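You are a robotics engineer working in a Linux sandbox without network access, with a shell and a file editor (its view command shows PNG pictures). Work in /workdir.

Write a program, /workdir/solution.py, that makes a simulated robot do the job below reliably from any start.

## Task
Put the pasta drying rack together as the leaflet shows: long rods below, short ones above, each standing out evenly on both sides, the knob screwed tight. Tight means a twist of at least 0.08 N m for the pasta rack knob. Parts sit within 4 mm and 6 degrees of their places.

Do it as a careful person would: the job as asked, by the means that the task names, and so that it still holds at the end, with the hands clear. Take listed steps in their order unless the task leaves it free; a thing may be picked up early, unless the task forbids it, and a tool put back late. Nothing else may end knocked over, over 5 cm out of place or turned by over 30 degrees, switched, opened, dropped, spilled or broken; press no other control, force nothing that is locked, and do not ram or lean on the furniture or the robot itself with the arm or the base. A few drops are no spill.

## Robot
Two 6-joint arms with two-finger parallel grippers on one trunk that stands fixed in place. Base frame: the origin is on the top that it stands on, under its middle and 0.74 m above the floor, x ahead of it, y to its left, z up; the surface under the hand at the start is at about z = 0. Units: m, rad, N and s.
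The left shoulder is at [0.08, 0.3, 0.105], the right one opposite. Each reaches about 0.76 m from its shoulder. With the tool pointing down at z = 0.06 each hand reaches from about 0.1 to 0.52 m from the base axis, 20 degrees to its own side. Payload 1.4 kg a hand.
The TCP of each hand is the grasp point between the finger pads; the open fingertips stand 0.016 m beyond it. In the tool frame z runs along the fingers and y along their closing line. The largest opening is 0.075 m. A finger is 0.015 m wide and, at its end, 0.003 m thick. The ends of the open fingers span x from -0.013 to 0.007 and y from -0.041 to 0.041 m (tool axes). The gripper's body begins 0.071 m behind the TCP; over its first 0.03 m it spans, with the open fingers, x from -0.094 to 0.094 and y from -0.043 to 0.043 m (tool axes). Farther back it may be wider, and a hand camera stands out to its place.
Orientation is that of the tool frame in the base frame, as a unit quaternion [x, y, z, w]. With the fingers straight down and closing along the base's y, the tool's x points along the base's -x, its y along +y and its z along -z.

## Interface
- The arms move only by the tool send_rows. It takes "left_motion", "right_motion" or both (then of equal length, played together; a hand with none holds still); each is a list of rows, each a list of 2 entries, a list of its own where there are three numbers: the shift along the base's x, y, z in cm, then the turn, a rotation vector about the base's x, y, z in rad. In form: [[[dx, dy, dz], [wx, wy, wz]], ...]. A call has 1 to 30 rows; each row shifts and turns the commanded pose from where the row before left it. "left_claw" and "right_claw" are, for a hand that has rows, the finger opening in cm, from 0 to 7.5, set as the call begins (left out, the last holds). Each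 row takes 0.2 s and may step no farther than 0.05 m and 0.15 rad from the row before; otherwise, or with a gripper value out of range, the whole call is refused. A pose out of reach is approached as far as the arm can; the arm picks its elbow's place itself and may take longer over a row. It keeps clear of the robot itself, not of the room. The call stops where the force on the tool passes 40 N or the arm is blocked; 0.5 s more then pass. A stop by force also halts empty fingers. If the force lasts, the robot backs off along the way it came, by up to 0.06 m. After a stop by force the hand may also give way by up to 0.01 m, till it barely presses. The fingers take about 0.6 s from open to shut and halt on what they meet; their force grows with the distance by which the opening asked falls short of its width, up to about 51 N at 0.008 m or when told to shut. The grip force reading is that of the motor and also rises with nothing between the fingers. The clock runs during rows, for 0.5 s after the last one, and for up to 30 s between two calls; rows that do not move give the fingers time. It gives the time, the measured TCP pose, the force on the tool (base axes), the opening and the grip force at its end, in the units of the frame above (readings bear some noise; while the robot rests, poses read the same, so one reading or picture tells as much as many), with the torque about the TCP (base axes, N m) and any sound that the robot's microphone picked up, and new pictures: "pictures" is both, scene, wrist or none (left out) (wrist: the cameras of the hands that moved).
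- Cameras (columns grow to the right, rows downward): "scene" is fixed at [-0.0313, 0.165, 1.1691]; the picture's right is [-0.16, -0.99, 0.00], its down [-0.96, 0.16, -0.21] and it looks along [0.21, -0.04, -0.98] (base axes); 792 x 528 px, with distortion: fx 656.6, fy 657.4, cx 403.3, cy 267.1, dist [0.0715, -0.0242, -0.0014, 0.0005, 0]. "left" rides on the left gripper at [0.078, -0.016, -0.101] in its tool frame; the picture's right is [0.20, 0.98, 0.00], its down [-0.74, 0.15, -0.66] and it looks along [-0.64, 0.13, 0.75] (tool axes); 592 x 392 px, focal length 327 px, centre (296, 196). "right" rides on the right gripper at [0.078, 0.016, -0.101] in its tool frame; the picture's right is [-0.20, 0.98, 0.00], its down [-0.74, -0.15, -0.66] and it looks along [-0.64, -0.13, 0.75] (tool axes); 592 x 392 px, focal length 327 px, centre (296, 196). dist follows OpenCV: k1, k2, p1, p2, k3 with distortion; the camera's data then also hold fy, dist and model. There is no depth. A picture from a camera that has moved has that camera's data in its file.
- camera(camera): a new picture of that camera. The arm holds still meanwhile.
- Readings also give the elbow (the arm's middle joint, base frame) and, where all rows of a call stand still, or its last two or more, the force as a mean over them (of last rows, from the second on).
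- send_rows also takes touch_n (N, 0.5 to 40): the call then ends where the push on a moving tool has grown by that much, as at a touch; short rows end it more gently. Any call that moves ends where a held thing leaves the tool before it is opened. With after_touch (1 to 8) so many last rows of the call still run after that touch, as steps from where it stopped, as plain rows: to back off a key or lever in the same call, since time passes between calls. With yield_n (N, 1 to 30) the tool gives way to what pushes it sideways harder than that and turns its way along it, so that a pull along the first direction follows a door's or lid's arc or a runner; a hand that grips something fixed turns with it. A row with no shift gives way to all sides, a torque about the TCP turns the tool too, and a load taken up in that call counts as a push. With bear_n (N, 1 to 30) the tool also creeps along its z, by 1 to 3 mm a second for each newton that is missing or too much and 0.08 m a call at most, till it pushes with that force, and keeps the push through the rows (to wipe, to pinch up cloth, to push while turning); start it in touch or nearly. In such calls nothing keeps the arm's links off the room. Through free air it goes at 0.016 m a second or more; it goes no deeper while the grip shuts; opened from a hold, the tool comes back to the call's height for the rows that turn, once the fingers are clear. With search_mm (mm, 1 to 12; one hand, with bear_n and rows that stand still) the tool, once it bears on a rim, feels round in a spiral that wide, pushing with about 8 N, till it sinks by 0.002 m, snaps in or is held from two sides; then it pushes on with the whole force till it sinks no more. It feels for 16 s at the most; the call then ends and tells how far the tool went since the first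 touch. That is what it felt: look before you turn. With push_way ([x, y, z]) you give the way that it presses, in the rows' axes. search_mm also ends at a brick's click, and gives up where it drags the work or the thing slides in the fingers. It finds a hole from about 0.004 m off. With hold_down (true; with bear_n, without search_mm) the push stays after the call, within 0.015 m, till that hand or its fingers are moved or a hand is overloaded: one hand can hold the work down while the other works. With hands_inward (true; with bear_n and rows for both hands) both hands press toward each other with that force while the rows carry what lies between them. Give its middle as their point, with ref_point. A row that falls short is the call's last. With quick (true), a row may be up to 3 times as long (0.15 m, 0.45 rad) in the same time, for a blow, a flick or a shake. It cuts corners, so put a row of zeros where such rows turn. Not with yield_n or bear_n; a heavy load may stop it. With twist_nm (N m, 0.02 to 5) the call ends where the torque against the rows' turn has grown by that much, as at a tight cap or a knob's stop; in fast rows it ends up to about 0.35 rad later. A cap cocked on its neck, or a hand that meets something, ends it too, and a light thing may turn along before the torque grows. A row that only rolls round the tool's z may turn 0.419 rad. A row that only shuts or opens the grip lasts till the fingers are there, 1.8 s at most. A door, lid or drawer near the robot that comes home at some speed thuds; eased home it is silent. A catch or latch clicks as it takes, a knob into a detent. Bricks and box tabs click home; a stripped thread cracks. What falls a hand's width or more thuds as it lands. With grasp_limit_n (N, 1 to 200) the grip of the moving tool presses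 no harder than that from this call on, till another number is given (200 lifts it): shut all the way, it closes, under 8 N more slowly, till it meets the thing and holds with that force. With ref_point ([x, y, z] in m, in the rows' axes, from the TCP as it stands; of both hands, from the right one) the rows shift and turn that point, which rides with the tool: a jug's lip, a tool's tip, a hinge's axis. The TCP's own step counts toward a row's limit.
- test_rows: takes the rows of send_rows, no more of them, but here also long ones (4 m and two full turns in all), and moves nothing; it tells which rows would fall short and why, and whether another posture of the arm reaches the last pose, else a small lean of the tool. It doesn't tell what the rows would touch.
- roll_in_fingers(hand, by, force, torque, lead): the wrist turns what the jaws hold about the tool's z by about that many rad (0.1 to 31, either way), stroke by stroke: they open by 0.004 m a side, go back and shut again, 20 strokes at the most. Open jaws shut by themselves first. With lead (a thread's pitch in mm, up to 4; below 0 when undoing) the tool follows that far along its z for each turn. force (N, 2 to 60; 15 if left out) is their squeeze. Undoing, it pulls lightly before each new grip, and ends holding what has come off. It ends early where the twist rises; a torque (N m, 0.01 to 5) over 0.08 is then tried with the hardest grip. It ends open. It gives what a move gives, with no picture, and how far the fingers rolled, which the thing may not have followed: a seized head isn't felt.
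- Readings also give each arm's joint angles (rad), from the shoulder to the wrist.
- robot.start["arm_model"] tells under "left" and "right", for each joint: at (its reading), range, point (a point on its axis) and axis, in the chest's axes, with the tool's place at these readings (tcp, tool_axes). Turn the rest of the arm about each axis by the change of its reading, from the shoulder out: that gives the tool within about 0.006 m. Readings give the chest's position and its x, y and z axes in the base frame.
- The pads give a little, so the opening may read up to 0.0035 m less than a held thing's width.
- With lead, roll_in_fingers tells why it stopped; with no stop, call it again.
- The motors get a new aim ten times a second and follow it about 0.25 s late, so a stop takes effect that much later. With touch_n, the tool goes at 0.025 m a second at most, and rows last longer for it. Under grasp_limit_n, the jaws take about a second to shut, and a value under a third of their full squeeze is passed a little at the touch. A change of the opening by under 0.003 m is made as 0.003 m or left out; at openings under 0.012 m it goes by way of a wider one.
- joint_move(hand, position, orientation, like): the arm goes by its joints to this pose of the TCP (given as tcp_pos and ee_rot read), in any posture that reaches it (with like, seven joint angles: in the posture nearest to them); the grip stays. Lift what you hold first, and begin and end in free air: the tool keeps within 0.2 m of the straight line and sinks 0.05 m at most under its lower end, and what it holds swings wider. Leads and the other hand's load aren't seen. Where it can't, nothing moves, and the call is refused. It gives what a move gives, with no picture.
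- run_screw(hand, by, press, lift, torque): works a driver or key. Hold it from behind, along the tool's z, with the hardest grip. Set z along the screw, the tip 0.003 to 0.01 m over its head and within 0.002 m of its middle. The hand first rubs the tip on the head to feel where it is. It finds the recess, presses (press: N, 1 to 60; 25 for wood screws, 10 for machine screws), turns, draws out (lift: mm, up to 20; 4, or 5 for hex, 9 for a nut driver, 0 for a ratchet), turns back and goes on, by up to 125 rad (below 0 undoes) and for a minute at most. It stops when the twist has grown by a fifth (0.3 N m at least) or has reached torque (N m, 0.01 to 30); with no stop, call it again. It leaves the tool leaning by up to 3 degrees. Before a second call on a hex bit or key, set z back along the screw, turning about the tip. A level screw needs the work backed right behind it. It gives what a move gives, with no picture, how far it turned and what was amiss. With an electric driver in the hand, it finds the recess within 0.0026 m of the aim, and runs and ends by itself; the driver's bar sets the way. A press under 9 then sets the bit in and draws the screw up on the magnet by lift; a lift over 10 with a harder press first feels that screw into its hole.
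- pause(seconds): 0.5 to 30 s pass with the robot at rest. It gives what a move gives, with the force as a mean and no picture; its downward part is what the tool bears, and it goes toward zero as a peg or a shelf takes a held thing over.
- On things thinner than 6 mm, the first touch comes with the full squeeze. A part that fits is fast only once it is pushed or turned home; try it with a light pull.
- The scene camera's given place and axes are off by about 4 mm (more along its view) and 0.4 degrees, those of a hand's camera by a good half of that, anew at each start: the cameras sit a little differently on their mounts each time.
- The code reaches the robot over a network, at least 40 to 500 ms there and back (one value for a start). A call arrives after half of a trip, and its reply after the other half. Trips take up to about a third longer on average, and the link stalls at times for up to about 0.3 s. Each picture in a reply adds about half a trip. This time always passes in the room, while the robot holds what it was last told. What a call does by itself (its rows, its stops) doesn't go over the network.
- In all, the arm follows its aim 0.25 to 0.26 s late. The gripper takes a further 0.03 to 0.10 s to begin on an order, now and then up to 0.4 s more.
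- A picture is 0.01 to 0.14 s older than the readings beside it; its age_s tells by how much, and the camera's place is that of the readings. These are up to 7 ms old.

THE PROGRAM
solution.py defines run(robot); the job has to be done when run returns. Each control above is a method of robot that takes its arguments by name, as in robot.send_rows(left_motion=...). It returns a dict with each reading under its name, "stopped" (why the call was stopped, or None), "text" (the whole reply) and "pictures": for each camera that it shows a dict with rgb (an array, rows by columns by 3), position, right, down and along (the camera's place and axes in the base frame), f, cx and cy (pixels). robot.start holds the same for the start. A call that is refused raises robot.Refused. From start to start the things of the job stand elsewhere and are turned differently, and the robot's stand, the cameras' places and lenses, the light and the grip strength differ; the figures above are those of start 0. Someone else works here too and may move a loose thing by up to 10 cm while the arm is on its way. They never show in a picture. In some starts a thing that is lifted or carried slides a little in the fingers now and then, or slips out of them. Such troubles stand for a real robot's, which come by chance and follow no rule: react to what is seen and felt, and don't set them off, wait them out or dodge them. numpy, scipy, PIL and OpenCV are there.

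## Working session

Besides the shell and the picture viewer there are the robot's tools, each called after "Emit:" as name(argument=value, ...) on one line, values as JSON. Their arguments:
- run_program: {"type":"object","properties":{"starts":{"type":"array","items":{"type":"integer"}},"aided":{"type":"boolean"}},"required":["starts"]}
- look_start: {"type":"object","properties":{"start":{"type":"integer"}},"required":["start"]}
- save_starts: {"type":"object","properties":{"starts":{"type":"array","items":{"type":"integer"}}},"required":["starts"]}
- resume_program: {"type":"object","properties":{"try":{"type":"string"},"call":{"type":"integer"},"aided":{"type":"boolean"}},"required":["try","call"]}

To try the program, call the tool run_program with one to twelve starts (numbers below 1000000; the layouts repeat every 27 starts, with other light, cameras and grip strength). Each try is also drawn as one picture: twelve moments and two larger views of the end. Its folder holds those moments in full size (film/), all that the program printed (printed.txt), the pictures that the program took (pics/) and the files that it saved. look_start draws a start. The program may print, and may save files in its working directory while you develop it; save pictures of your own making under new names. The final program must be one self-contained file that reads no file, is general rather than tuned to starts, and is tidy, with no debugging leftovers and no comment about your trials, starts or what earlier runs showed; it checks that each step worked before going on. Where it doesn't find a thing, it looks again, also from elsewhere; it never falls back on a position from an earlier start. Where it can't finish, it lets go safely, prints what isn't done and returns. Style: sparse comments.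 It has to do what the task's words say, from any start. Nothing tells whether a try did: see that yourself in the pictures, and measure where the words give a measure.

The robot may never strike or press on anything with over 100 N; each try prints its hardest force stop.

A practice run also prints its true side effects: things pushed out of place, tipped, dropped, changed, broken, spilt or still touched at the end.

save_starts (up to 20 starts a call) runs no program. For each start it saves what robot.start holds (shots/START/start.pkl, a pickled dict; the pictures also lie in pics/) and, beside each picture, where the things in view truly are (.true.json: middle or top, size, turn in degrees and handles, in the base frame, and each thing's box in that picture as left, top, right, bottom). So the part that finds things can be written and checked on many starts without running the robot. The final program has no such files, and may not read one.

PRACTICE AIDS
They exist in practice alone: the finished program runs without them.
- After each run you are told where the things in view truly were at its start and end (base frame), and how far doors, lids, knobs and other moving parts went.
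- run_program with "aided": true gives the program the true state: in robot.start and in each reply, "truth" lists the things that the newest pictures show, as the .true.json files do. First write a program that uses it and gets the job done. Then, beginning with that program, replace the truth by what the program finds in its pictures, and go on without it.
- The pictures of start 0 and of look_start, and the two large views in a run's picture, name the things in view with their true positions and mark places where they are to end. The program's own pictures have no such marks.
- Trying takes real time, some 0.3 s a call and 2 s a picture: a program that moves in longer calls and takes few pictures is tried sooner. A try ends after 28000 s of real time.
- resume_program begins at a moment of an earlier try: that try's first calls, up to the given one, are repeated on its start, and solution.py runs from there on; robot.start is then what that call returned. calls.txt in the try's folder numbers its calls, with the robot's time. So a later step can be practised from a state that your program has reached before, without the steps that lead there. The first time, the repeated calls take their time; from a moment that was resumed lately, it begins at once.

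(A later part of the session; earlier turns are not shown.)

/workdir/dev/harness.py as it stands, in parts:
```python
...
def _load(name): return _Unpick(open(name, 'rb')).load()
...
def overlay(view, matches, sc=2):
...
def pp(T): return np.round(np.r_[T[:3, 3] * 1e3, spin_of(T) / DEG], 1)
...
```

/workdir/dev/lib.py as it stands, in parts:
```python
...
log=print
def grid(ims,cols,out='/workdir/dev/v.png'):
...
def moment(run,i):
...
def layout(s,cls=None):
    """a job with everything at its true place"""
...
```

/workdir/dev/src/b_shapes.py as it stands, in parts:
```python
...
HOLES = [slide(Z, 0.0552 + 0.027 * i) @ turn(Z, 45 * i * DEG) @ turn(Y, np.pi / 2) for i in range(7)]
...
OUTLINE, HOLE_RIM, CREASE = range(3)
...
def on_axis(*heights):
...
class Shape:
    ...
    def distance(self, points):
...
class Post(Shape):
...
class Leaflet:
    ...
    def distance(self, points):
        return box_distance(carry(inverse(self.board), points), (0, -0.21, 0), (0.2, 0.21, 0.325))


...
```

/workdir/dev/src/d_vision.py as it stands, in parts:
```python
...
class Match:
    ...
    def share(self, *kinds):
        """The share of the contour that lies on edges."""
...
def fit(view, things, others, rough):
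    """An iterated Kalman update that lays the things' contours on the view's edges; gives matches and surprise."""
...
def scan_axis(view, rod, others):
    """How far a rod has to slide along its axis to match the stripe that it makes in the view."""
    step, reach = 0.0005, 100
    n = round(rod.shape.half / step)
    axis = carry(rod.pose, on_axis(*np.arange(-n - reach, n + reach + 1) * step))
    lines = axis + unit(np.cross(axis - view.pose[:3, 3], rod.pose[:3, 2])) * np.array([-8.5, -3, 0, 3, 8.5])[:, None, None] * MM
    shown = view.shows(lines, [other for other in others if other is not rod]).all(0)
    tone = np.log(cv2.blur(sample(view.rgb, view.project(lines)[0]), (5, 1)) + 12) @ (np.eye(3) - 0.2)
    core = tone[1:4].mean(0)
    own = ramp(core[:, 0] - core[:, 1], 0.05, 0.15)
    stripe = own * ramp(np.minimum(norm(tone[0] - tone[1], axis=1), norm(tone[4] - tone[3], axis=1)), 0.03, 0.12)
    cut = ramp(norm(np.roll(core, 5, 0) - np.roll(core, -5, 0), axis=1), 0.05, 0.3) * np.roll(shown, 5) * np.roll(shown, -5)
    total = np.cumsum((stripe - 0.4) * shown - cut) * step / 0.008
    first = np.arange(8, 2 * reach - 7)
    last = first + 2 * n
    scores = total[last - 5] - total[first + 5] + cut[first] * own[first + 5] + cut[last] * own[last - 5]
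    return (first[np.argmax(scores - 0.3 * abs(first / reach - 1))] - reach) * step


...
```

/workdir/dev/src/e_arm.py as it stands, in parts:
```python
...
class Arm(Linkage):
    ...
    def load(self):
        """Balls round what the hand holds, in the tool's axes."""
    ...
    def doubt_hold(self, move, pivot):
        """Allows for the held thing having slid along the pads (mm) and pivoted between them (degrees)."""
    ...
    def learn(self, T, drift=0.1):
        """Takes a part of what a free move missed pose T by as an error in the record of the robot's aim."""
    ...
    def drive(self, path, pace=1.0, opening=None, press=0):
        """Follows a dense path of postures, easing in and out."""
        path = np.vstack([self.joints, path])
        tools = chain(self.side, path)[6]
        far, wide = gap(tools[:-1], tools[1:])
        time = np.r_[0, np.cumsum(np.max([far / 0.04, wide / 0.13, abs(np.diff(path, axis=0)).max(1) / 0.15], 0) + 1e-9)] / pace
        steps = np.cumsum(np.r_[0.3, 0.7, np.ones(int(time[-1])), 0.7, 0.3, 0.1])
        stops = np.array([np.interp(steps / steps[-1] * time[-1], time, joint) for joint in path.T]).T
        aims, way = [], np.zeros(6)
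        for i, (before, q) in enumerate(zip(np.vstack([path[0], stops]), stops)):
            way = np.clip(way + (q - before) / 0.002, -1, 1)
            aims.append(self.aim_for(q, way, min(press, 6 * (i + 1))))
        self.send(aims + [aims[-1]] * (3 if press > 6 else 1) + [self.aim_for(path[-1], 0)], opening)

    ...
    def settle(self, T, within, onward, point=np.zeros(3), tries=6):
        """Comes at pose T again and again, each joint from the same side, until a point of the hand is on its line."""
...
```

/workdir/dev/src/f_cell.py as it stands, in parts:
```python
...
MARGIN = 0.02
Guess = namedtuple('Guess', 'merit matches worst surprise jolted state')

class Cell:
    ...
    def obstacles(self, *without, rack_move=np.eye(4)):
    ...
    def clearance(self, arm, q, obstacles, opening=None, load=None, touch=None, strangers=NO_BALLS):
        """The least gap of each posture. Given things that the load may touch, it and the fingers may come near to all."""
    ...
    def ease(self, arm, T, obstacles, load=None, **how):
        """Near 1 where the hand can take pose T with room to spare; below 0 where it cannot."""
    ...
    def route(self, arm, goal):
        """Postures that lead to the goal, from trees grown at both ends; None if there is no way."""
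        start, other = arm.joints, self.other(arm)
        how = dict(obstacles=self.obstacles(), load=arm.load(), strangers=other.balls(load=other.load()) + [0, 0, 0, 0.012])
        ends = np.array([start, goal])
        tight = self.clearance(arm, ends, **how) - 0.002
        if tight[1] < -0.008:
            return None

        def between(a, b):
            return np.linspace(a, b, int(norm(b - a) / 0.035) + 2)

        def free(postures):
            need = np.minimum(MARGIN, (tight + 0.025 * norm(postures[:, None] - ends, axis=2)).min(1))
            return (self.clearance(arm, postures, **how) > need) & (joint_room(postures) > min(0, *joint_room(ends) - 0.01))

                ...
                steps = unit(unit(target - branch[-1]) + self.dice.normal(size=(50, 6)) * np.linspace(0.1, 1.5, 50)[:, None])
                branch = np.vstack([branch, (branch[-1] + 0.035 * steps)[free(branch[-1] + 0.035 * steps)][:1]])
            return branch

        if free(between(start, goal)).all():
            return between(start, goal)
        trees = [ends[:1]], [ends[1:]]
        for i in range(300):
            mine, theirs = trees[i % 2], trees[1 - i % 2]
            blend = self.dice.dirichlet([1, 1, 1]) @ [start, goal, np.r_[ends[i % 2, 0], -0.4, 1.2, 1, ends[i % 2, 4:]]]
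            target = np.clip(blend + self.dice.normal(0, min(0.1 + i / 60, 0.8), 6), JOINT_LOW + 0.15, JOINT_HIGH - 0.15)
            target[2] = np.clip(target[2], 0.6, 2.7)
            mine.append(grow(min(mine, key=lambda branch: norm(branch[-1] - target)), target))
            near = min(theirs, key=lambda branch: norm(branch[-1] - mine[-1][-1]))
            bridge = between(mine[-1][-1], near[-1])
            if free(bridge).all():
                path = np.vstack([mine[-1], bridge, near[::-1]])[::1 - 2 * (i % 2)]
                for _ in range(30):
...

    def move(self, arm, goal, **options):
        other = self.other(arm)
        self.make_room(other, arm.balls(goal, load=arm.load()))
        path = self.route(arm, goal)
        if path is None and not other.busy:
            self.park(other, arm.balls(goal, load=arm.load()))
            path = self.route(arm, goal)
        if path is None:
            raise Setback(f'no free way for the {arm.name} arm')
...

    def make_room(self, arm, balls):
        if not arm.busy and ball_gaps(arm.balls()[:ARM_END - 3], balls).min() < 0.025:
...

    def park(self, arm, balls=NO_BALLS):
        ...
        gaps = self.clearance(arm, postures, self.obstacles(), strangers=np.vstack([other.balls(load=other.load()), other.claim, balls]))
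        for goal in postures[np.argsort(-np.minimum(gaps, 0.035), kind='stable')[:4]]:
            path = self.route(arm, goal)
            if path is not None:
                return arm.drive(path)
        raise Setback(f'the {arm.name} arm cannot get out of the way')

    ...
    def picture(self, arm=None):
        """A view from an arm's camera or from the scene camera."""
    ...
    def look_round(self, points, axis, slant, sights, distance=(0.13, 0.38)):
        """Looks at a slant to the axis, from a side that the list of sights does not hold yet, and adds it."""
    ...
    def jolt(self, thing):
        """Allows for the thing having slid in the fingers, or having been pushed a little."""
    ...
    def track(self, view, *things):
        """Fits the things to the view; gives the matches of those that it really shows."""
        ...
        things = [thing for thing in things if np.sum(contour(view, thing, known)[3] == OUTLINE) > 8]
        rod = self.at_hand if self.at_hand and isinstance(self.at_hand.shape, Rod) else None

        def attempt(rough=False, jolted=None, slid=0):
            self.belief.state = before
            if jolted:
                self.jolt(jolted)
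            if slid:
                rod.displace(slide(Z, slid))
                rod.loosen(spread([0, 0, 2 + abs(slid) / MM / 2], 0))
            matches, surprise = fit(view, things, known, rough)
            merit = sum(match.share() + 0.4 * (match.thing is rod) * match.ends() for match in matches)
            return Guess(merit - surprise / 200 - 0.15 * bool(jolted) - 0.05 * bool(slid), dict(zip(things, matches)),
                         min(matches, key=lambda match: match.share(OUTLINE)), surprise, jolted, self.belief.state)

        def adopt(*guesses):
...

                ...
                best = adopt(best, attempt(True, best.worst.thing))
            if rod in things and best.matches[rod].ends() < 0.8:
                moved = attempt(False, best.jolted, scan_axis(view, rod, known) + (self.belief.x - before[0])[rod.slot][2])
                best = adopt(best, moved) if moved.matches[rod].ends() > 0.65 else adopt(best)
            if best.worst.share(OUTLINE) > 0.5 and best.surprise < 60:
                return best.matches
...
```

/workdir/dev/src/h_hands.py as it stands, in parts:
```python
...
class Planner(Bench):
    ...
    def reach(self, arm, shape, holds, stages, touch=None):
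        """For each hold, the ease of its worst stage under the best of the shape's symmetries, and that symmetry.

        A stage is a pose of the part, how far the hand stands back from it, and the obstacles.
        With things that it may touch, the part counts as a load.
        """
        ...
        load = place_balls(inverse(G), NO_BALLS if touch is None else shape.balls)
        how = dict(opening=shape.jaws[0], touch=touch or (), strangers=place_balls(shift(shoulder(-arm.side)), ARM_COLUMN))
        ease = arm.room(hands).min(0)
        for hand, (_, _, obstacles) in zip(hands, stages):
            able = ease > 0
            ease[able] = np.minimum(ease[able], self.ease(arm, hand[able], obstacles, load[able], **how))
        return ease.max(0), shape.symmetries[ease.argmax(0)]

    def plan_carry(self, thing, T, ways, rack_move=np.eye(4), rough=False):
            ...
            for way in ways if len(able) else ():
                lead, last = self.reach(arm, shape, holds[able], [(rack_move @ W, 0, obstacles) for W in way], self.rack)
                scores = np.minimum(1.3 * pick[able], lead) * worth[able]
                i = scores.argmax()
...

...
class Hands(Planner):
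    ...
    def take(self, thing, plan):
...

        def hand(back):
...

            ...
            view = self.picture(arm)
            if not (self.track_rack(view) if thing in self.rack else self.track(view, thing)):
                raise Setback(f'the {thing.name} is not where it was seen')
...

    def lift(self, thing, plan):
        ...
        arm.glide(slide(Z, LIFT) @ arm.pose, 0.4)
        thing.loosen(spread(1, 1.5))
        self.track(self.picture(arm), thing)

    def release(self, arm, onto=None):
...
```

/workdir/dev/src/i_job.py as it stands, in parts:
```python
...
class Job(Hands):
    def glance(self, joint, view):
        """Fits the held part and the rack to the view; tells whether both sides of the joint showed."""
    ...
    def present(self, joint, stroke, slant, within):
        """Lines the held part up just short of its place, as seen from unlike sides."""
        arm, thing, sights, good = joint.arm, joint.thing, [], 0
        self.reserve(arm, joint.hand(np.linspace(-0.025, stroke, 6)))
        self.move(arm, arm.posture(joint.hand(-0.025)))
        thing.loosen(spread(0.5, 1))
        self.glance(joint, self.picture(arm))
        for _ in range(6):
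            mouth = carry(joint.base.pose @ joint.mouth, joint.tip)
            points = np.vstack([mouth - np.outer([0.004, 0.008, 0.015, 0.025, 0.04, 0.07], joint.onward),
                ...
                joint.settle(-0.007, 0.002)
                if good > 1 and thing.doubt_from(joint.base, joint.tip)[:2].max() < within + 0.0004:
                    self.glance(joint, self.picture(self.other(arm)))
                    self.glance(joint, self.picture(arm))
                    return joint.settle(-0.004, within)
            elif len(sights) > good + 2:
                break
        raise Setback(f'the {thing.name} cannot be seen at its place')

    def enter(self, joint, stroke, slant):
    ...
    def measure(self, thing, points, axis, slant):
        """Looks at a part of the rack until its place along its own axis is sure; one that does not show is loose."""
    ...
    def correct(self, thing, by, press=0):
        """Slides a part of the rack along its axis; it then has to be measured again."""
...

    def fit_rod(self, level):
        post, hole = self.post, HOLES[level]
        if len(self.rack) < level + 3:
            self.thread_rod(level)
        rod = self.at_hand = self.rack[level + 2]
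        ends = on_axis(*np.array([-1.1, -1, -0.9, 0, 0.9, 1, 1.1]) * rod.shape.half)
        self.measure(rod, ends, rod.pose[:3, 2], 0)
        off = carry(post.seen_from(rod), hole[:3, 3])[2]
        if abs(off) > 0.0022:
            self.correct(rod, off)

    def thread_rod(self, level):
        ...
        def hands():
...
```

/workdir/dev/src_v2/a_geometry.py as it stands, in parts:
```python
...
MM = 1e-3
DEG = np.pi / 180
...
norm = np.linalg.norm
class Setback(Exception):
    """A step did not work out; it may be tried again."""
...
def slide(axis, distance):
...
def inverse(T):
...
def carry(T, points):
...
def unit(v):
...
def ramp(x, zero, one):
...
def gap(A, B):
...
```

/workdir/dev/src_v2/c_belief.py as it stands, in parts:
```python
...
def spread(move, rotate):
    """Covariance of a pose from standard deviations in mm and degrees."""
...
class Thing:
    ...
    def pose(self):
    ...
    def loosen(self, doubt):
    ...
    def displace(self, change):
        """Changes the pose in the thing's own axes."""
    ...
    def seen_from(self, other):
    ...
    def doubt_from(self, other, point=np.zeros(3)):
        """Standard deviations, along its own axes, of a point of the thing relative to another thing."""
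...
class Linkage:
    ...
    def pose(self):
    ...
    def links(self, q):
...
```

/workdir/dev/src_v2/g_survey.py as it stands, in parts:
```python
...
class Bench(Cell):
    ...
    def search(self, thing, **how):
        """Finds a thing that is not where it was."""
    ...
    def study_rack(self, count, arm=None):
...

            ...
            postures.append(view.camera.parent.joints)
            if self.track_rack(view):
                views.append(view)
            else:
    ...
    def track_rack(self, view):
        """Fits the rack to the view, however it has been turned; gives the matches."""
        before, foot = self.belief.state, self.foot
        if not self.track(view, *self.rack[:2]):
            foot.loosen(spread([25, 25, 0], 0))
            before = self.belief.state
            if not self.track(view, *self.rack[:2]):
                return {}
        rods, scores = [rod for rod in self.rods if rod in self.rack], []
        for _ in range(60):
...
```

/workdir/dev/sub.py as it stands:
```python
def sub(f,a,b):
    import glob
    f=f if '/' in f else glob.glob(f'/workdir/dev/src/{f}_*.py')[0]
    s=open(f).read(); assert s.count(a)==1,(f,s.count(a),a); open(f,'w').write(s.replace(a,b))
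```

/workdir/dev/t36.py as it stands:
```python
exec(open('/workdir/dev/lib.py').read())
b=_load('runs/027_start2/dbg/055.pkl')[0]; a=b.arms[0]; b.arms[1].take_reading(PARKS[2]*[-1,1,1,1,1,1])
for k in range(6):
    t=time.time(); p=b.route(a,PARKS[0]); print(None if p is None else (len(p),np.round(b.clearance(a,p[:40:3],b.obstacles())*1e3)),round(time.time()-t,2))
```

```bash
cd /workdir && cat > /tmp/e.py <<'EOF'
exec(open('/workdir/dev/sub.py').read())
sub('f','(tight + 0.025 * norm(','(tight + widening * norm(')
sub('f','''        ends = np.array([start, goal])
''','''        ends, widening = np.array([start, goal]), 0.06
''')
sub('f','''            mine, theirs = trees[i % 2], trees[1 - i % 2]
''','''            mine, theirs, widening = trees[i % 2], trees[1 - i % 2], 0.98 * widening
''')
s=open('dev/src/f_cell.py').read(); a=s.index('    def move('); b=s.index('    def make_room(')
s=s[:a]+'''    def travel(self, arm, goal, opening=None):
        """Drives the arm to the goal, slowly where it is tight, if there is a way; tells whether there was."""
        path = self.route(arm, goal)
        if path is not None:
            arm.drive(path, 0.35 + 0.65 * ramp(self.clearance(arm, path, self.obstacles()), 0.01, 0.035), opening)
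            arm.learn(arm.links(goal)[6])
        return path is not None

    def move(self, arm, goal, opening=None):
        other, balls = self.other(arm), arm.balls(goal, load=arm.load())
        self.make_room(other, balls)
        if not self.travel(arm, goal, opening):
            if not other.busy:
                self.park(other, balls)
            if other.busy or not self.travel(arm, goal, opening):
                raise Setback(f'no free way for the {arm.name} arm')

'''+s[b:]
open('dev/src/f_cell.py','w').write(s)
sub('f','''        for goal in postures[np.argsort(-np.minimum(gaps, 0.035), kind='stable')[:4]]:
            path = self.route(arm, goal)
            if path is not None:
                return arm.drive(path)
        raise Setback(f'the {arm.name} arm cannot get out of the way')''','''        if not any(self.travel(arm, goal) for goal in postures[np.argsort(-np.minimum(gaps, 0.045), kind='stable')[:4]]):
            raise Setback(f'the {arm.name} arm cannot get out of the way')''')
sub('e','abs(np.diff(path, axis=0)).max(1) / 0.15], 0) + 1e-9)] / pace','abs(np.diff(path, axis=0)).max(1) / 0.15], 0) / pace + 1e-9)]')
EOF
python /tmp/e.py; python dev/t36.py; cat > dev/t37.py <<'EOF'
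exec(open('/workdir/dev/lib.py').read())
ims=[]
for r,i in ((0,30),(22,65),(3,75),(1,187),(8,170)):
  for k in (i-1,i):
    b,cam,o=_load(f'runs/027_start{r}/dbg/{k:03d}.pkl'); t=b.leaflet if r!=8 else b.rests[0]
    g=[(t.shape.distance(carry(inverse(t.pose),B[:,:3]))-B[:,3]) for B in [a.balls(load=a.load()) for a in b.arms]]
    print(r,k,cam.name,[(int(x.argmin()),round(x.min()*1e3)) for x in g],[a.held and a.held.name for a in b.arms])
for r in (0,1,2,3,7,8,12,14,18,22,23,26):
    b=_load(f'runs/027_start{r}/ck_survey.pkl'); print(r,pp(inverse(layout(r).leaflet.pose)@b.leaflet.pose))
EOF
python dev/t37.py
```

```text
(172, array([-4.,  1.,  7.,  7.,  9., 10., 10., 12., 14., 16., 20., 24., 23., 21.])) 1.39
(188, array([-4.,  3.,  5., 10., 10.,  9., 10., 10., 11., 13., 16., 20., 21., 23.])) 1.3
(146, array([-4.,  2.,  6., 10.,  9., 10., 11., 15., 21., 21., 21., 22., 23., 22.])) 1.36
(175, array([-4.,  4.,  8.,  7.,  7., 10., 10.,  9.,  9., 10., 10., 10., 10., 11.])) 1.14
(162, array([-4.,  0.,  4.,  7.,  8., 10.,  9., 10., 11., 11., 10., 11., 11., 12.])) 1.08
(157, array([-4.,  2.,  4.,  8.,  9., 10., 11., 10., 10., 13., 14., 19., 22., 24.])) 1.07
0 29 left [(51, 202), (8, 393)] ['long rod', None]
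0 30 left [(27, 36), (8, 393)] ['long rod', None]
22 64 left [(21, 294), (9, 297)] ['long rod', None]
22 65 left [(39, 17), (0, 382)] ['long rod', None]
3 74 left [(55, 167), (8, 411)] ['long rod', None]
3 75 left [(39, 13), (8, 411)] ['long rod', None]
1 186 right [(5, 15), (8, 415)] [None, None]
1 187 left [(5, 41), (8, 415)] [None, None]
8 169 right [(38, 95), (41, 46)] [None, 'knob']
8 170 right [(38, 95), (0, 255)] [None, None]
0 [ 6.5 -5.9  0.   0.   0.   2. ]
1 [-3.6  6.5  0.   0.   0.  -0.8]
2 [-7.8  3.3  0.   0.   0.   1.2]
3 [-6.4  4.5  0.   0.   0.   0.5]
7 [  3.6 -15.8   0.    0.    0.   -2.8]
8 [-5.8  0.2  0.   0.   0.  -0.1]
12 [-3.3  2.8  0.   0.   0.   0.7]
14 [-4.8  8.8  0.   0.   0.   0. ]
18 [-4.4  1.1  0.   0.   0.  -0. ]
22 [ 1.1 -2.2  0.   0.   0.   0.2]
23 [ 3.8  6.4  0.   0.   0.  -3.7]
26 [-35.6 -66.8   0.    0.    0.    6.1]
```

```bash
cd /workdir && cat > dev/t38.py <<'EOF'
exec(open('/workdir/dev/lib.py').read())
import re
for r in sys.argv[1:]:
    L=open(f'runs/027_start{r}/log.txt').read().split('\n'); s=''
    for n,l in enumerate(L):
        if 'lift done' in l:
            i=int(re.search(r'fit (\d+)',L[n-1])[1])
            b,v,o=moment(f'runs/027_start{r}',i); arm=v.camera.parent; t=arm.held
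            if not t: b,v,o=moment(f'runs/027_start{r}',i+1); arm=v.camera.parent; t=arm.held
            H=inverse(t.seen_from(arm)); arm.doubt_hold(1,5); m=b.track(v,t).get(t)
            d=max(t.doubt_from(arm,p[:3]).max() for p in t.shape.balls[[0,-1]])
            s+=f"\n  {i} {t.name:9} {m.share() if m else 0:.2f} n{len(m.kind) if m else 0} doubt {d*1e3:.1f} pivot {pp(t.seen_from(arm)@H)[4]:.1f} at {H[2,3]*1e3:.0f} cam {'out' if H[2,0]<0 else 'in'} lean {np.arcsin(H[2,2])/DEG:.0f}" if not m or d>0.003 or abs(pp(t.seen_from(arm)@H)[4])>3 else ' .'
    print(r,s)
EOF
python dev/t38.py 26 3 0 1 7 14 18
```

```text
26  . .
  47 long rod  0.87 n53 doubt 4.7 pivot 2.0 at -49 cam in lean -0
  69 long rod  0.85 n39 doubt 18.1 pivot 1.6 at -135 cam out lean 14
  92 long rod  0.91 n53 doubt 4.7 pivot 1.3 at -49 cam in lean -0
  104 long rod  0.79 n53 doubt 4.7 pivot 2.6 at -48 cam in lean -0
  117 short rod 1.00 n17 doubt 9.5 pivot 7.2 at -95 cam out lean 28
  133 short rod 0.93 n30 doubt 7.7 pivot -1.5 at -99 cam out lean 28
  145 short rod 1.00 n45 doubt 10.7 pivot 0.7 at -96 cam out lean 14
  157 short rod 0.94 n50 doubt 6.8 pivot -2.7 at -74 cam in lean 14 . . . .
3  .
  29 long rod  0.93 n42 doubt 8.4 pivot -3.3 at -48 cam in lean -0
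  41 long rod  0.87 n55 doubt 5.0 pivot -8.1 at -46 cam in lean -14
  53 long rod  0.98 n54 doubt 3.7 pivot 3.2 at -49 cam in lean -14
  74 long rod  0.95 n55 doubt 3.6 pivot 5.0 at -47 cam in lean -14
  93 long rod  0.89 n45 doubt 6.6 pivot -0.4 at -46 cam in lean -14
  105 short rod 1.00 n54 doubt 11.6 pivot 0.3 at -96 cam out lean 28
  117 short rod 0.85 n41 doubt 8.0 pivot -0.6 at -96 cam in lean 14
  129 short rod 0.84 n43 doubt 5.3 pivot -0.4 at -94 cam in lean -14 . . .
0  .
  29 long rod  0.94 n47 doubt 3.9 pivot 0.8 at -47 cam in lean -14
  41 long rod  0.97 n32 doubt 11.7 pivot 0.6 at -134 cam in lean -0
  53 long rod  0.89 n19 doubt 17.4 pivot 2.3 at -135 cam out lean 14
  67 long rod  0.98 n51 doubt 4.1 pivot -0.6 at -71 cam out lean 28
  79 short rod 0.98 n46 doubt 4.1 pivot -1.7 at -93 cam in lean -14
  95 short rod 0.95 n42 doubt 6.8 pivot 1.5 at -94 cam in lean 14
  107 short rod 0.93 n46 doubt 3.8 pivot -1.1 at -93 cam in lean -14 .
1  . .
  43 long rod  1.00 n44 doubt 8.1 pivot -2.3 at -48 cam in lean 14
  62 long rod  0.97 n33 doubt 12.7 pivot 0.3 at -136 cam in lean 14
  74 long rod  0.89 n53 doubt 3.9 pivot 0.1 at -49 cam in lean -14
  93 long rod  0.94 n50 doubt 3.5 pivot 4.9 at -47 cam in lean -14
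  115 short rod 1.00 n32 doubt 10.4 pivot 0.2 at -94 cam out lean 14
  127 short rod 0.96 n25 doubt 11.2 pivot 3.8 at -95 cam out lean 14
  141 short rod 0.97 n35 doubt 13.4 pivot 2.3 at -94 cam out lean -0 . .
  178 knob      0.81 n73 doubt 1.5 pivot 3.3 at 19 cam out lean -47 . .
7  .
  35 long rod  0.94 n33 doubt 12.0 pivot 0.1 at -136 cam in lean 14
  66 long rod  0.93 n55 doubt 3.7 pivot 0.7 at -72 cam out lean 28
  82 long rod  0.93 n41 doubt 6.4 pivot 2.4 at -48 cam in lean 0
  101 long rod  0.96 n26 doubt 19.9 pivot 0.1 at -134 cam out lean -0
  113 short rod 0.98 n42 doubt 7.6 pivot 1.4 at -94 cam in lean 14
  125 short rod 0.93 n43 doubt 5.8 pivot 0.4 at -93 cam in lean 0 . . . . .
14  .
  41 long rod  0.93 n42 doubt 9.5 pivot -0.1 at -50 cam in lean 14
  53 long rod  0.86 n50 doubt 6.3 pivot -1.3 at -48 cam in lean 0
  77 long rod  0.90 n41 doubt 5.9 pivot -1.3 at -48 cam in lean -0
  94 long rod  1.00 n33 doubt 11.6 pivot 0.5 at -134 cam in lean 0
  106 short rod 0.95 n41 doubt 7.2 pivot 1.0 at -95 cam in lean 14
  118 short rod 0.90 n42 doubt 13.3 pivot -0.2 at -94 cam out lean -0
  130 short rod 0.97 n38 doubt 11.2 pivot -0.6 at -95 cam out lean 28 . .
18  .
  30 long rod  1.00 n31 doubt 12.6 pivot -0.2 at -135 cam in lean 14
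  46 long rod  0.96 n48 doubt 4.6 pivot 2.0 at -48 cam in lean -14
  58 long rod  1.00 n36 doubt 7.9 pivot 1.7 at -48 cam in lean -0
  70 long rod  0.97 n38 doubt 7.5 pivot -1.2 at -48 cam in lean 14
  82 short rod 0.95 n40 doubt 7.8 pivot -0.1 at -95 cam in lean 14
  94 short rod 0.90 n41 doubt 5.9 pivot 0.3 at -94 cam in lean 0
  109 short rod 0.95 n20 doubt 10.9 pivot -0.1 at -97 cam out lean 28
  124 knob      0.94 n67 doubt 1.3 pivot 3.5 at 17 cam out lean -60 . . . .
```

```bash
cd /workdir && for d in runs/027_*; do echo "${d#runs/027_}: $(grep -h "guide .* rod\|CHECKPOINT fit_rod" $d/log.txt | sed 's/.*CHECKPOINT fit_rod/|/; s/.*by \[ *-\?0\. *-\?0\. *\(-\?[0-9.]*\).*/(\1)/' | tr '\n' ' ')"; done; for d in runs/027_*; do echo "${d#runs/027_}: $(grep -h "has_entered done" $d/log.txt | awk '{print substr($5,1,1)}' | tr -d '\n') $(grep -h "present" $d/log.txt | grep -v SETB| awk '{print substr($3,1,1)}' | tr -d '\n')"; done
```

```text
start0: |0 |1 |2 |3 |4 |5 |6 |0b |1b (-3.7) |2b |3b |4b (2.5) |5b |6b 
start1: |0 |1 (2.3) |2 (5.7) |3 |4 |5 |6 
start12: |0 |1 |2 |3 |4 |5 |6 (-2.6) |0b (3.9) |1b |2b (2.7) (2.6) |3b |4b |5b |6b 
start14: |0 (4.9) (2.7) |1 |2 |3 |4 |5 |6 
start18: |0 |1 |2 |3 |4 |5 |6 
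start2: |0 
start22: |0 |1 |2 |3 |4 |5 |6 
start23: |0 (2.7) |1 |2 |3 |4 |5 |6 |0b |1b |2b |3b |4b |5b (-4.2) (-4.4) (-5.4) 
start26: (2.7) (2.2) |0 |1 |2 |3 |4 |5 |6 
start3: |0 |1 |2 |3 |4 |5 |6 |0b |1b |2b |3b |4b (-2.2) |5b (3.3) |6b 
start7: |0 |1 |2 |3 |4 |5 |6 
start8: |0 |1 |2 |3 |4 |5 |6 
start0: TTTTTTFT pppppppppp
start1: FTTTTTTT ppppppppppppp
start12: TFTTTTTFT ppppppppppp
start14: TTTTTTFFT ppppppppppp
start18: TTTTTTT ppppppppppp
start2: T pp
start22: TTTTTTT ppppppppppp
start23: FTFTTTTTT ppppppppppppp
start26: TFTTTTTT pppppppppppppppp
start3: TFTFTTTTT ppppppppppppp
start7: FFTTFTTTTT ppppppppppppppp
start8: TTTTFTTT pppppppppppp
```

```bash
cd /workdir && cat > /tmp/e.py <<'EOF'
exec(open('/workdir/dev/sub.py').read())
sub('b',"(0, -0.21, 0), (0.2, 0.21, 0.325))","(0, -0.21, 0), (0.2, 0.21, 0.325)) - 0.006")
sub('d','step, reach = 0.0005, 100','step, reach = 0.0005, 180')
sub('d','scores - 0.3 * abs(first / reach - 1)','scores - 0.5 * abs(first / reach - 1)')
sub('f','''        how = dict(obstacles=self.obstacles(), load=arm.load(), strangers''','''        load = arm.load() + np.outer(norm(arm.load()[:, :3], axis=1), [0, 0, 0, 0.04])
        how = dict(obstacles=self.obstacles(), load=load, strangers''')
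sub('f','''        rod = self.at_hand if self.at_hand and isinstance(self.at_hand.shape, Rod) else None

        def attempt(rough=False, jolted=None, slid=0):
            self.belief.state = before
            if jolted:
                self.jolt(jolted)
            if slid:
                rod.displace(slide(Z, slid))
                rod.loosen(spread([0, 0, 2 + abs(slid) / MM / 2], 0))
            matches, surprise = fit(view, things, known, rough)
            merit = sum(match.share() + 0.4 * (match.thing is rod) * match.ends() for match in matches)
            return Guess(merit - surprise / 200 - 0.15 * bool(jolted) - 0.05 * bool(slid), dict(zip(things, matches)),
                         min(matches, key=lambda match: match.share(OUTLINE)), surprise, jolted, self.belief.state)
''','''        rods = [thing for thing in things if isinstance(thing.shape, Rod)]

        def attempt(rough=False, jolted=None, slides=()):
            self.belief.state = before
            if jolted:
                self.jolt(jolted)
            for rod, by in slides:
                rod.displace(slide(Z, by))
                rod.loosen(spread([0, 0, 2 + min(abs(by) / MM / 2, 10)], 0))
            matches, surprise = fit(view, things, known, rough)
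            merit = sum(match.share() + 0.4 * (match.thing in rods) * match.ends() for match in matches)
            merit -= surprise / 200 + 0.15 * bool(jolted) + sum(0.05 if rod is self.at_hand else 0.3 for rod, _ in slides)
            return Guess(merit, dict(zip(things, matches)), min(matches, key=lambda match: match.share(OUTLINE)),
                         surprise, jolted, slides, self.belief.state)
''')
sub('f','''            if rod in things and best.matches[rod].ends() < 0.8:
                moved = attempt(False, best.jolted, scan_axis(view, rod, known) + (self.belief.x - before[0])[rod.slot][2])
                best = adopt(best, moved) if moved.matches[rod].ends() > 0.65 else adopt(best)
''','''            for rod in rods:
                if rod in things and best.matches[rod].ends() < (0.8 if rod is self.at_hand else 0.5):
                    by = scan_axis(view, rod, known) + (self.belief.x - before[0])[rod.slot][2]
                    if rod is self.at_hand or abs(by) > 0.006:
                        moved = attempt(False, best.jolted, [*best.slides, (rod, by)])
                        best = adopt(best, moved) if moved.matches[rod].ends() > 0.65 else adopt(best)
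''')
sub('f',"surprise jolted state","surprise jolted slides state")
sub('g','''        if not self.track(view, *self.rack[:2]):
            foot.loosen(spread([25, 25, 0], 0))
            before = self.belief.state
            if not self.track(view, *self.rack[:2]):
                return {}
''','''        if not self.track(view, *self.rack[:2]):
            foot.loosen(spread([25, 25, 0], 0))
            pushed = self.belief.state
            if self.track(view, *self.rack[:2]):
                before = pushed
''')
sub('g','''            if self.track_rack(view):
''','''            if self.track_rack(view).keys() & {self.foot, self.post}:
''')
sub('h','''            if not (self.track_rack(view) if thing in self.rack else self.track(view, thing)):''','''            if thing not in (self.track_rack(view) if thing in self.rack else self.track(view, thing)):''')
sub('h','''        thing.loosen(spread(1, 1.5))
        self.track(self.picture(arm), thing)
''','''        self.check_hold(arm)

    def check_hold(self, arm):
        """Sees how the thing sits in the fingers, also with the other hand's camera where the own one is not enough."""
        thing, sights = arm.held, []
        arm.doubt_hold(1.5, 4)
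        view, points = self.picture(arm), thing.shape.balls[:, :3]
        while not (self.track(view, thing) and max(thing.doubt_from(arm, end).max() for end in points[[0, -1]]) < 0.005):
            if len(sights) == 3:
                raise Setback(f'it is not clear how the {thing.name} sits in the fingers')
            arm.doubt_hold(2 * len(sights), 8 * len(sights))
            view = self.look_round(carry(thing.pose, points), thing.pose[:3, 2], 0, sights + [arm.pose[:3, 2]], (0.2, 0.55))
            sights.append(unit(view.pose[:3, 3] - arm.pose[:3, 3]))
''')
sub('h','''        A stage is a pose of the part, how far the hand stands back from it, and the obstacles.
''','''        A stage is a pose of the part, how far the hand stands back from it, and the obstacles; it grips at the first.
''')
sub('h','''        how = dict(opening=shape.jaws[0], touch=''','''        how = dict(touch=''')
sub('h','''        for hand, (_, _, obstacles) in zip(hands, stages):
            able = ease > 0
            ease[able] = np.minimum(ease[able], self.ease(arm, hand[able], obstacles, load[able], **how))
''','''        for i, opening in [*enumerate([shape.jaws[0]] * len(stages)), (0, shape.width)]:
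            able = ease > 0
            ease[able] = np.minimum(ease[able], self.ease(arm, hands[i][able], stages[i][2], load[able], opening=opening, **how))
''')
sub('h','''                lead, last = self.reach(arm, shape, holds[able], [(rack_move @ W, 0, obstacles) for W in way], self.rack)
''','''                stages = [(rack_move @ W, 0, obstacles) for W in way] + [(rack_move @ way[-1], 0.02, obstacles)]
                lead, last = self.reach(arm, shape, holds[able], stages, self.rack)
''')
sub('i','''        arm, thing, sights, good = joint.arm, joint.thing, [], 0
''','''        arm, thing, sights, good = joint.arm, joint.thing, [], 0

        def doubt():
            return thing.doubt_from(joint.base, joint.tip)[:2].max()

''')
sub('i','''        thing.loosen(spread(0.5, 1))
        self.glance(joint, self.picture(arm))
        for _ in range(6):
''','''        arm.doubt_hold(1, 2)
        self.glance(joint, self.picture(arm))
        while good < 2 or doubt() > within + 0.0002 * len(sights):
            if len(sights) == min(good + 3, 7):
                raise Setback(f'the {thing.name} cannot be seen at its place')
''')
sub('i','''                if good > 1 and thing.doubt_from(joint.base, joint.tip)[:2].max() < within + 0.0004:
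                    self.glance(joint, self.picture(self.other(arm)))
                    self.glance(joint, self.picture(arm))
                    return joint.settle(-0.004, within)
            elif len(sights) > good + 2:
                break
        raise Setback(f'the {thing.name} cannot be seen at its place')
''','''        self.glance(joint, self.picture(self.other(arm)))
        self.glance(joint, self.picture(arm))
        joint.settle(-0.004, within)
''')
sub('i','''    def fit_rod(self, level):
        post, hole = self.post, HOLES[level]
        if len(self.rack) < level + 3:
            self.thread_rod(level)
        rod = self.at_hand = self.rack[level + 2]
        ends = on_axis(*np.array([-1.1, -1, -0.9, 0, 0.9, 1, 1.1]) * rod.shape.half)
        self.measure(rod, ends, rod.pose[:3, 2], 0)
        off = carry(post.seen_from(rod), hole[:3, 3])[2]
        if abs(off) > 0.0022:
            self.correct(rod, off)
''','''    def rod_at(self, level):
        """The rod in that hole, if any, and how far it has to slide to be even."""
        for rod in self.rods:
            hole = carry(self.post.seen_from(rod), HOLES[level][:3, 3])
            if rod in self.rack and norm(hole[:2]) < 0.013:
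                return rod, hole[2]
        return None, np.inf

    def fit_rod(self, level, within=0.003):
        if not self.rod_at(level)[0]:
            self.thread_rod(level)
        rod = self.at_hand = self.rod_at(level)[0]
        self.measure(rod, on_axis(*np.array([-1.1, -1, -0.9, 0, 0.9, 1, 1.1]) * rod.shape.half), rod.pose[:3, 2], 0)
        if abs(self.rod_at(level)[1]) > within:
            self.correct(*self.rod_at(level))
''')
EOF
python /tmp/e.py; cat > dev/t39.py <<'EOF'
exec(open('/workdir/dev/lib.py').read())
ims=[]
for a in sys.argv[2:]:
    r,i=a.split(':'); b,v,o=moment(f'runs/{sys.argv[1]}_start{r}',int(i)); b.post.shape=Post()
    held=[x.held for x in b.arms if x.held]; P={t:t.pose for t in held+b.rack}
    t0=time.time(); seen=b.track(v,*held,*b.rack)
    print(a,round(time.time()-t0,1),[(t.name,round(m.share(),2),round(m.ends(),2),round(gap(P[t],t.pose)[0]*1e3,1)) for t,m in seen.items()])
    ims.append(overlay(v,list(seen.values()),1))
grid(ims,2)
EOF
python dev/t39.py 027 26:118 26:119 26:120 26:121 | sed 's/np.float64//g'
```

```text
26:118 1.5 [('short rod', (0.97), (1.0), (15.2)), ('foot', (0.63), (0.63), (0.7)), ('post', (0.98), (0.98), (0.7)), ('long rod', (0.93), (1.0), (0.6)), ('long rod', (0.97), (0.8), (0.6)), ('long rod', (0.95), (1.0), (0.6))]
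26:119 1.5 [('short rod', (0.97), (1.0), (22.9)), ('foot', (0.87), (0.87), (0.4)), ('post', (0.9), (0.9), (0.4)), ('long rod', (1.0), (0.0), (0.4)), ('long rod', (0.99), (1.0), (0.4)), ('long rod', (0.97), (0.88), (0.4))]
26:120 1.9 [('post', (0.91), (0.91), (0.1)), ('long rod', (0.98), (0.94), (0.1)), ('long rod', (1.0), (0.83), (0.1)), ('long rod', (0.98), (1.0), (0.1))]
26:121 0.9 [('short rod', (0.97), (0.83), (7.0)), ('foot', (1.0), (1.0), (0.3)), ('post', (0.95), (0.95), (0.3)), ('long rod', (0.98), (1.0), (0.3)), ('long rod', (0.99), (1.0), (0.3)), ('long rod', (0.9), (0.68), (64.8)), ('long rod', (0.88), (0.88), (0.4))]
```

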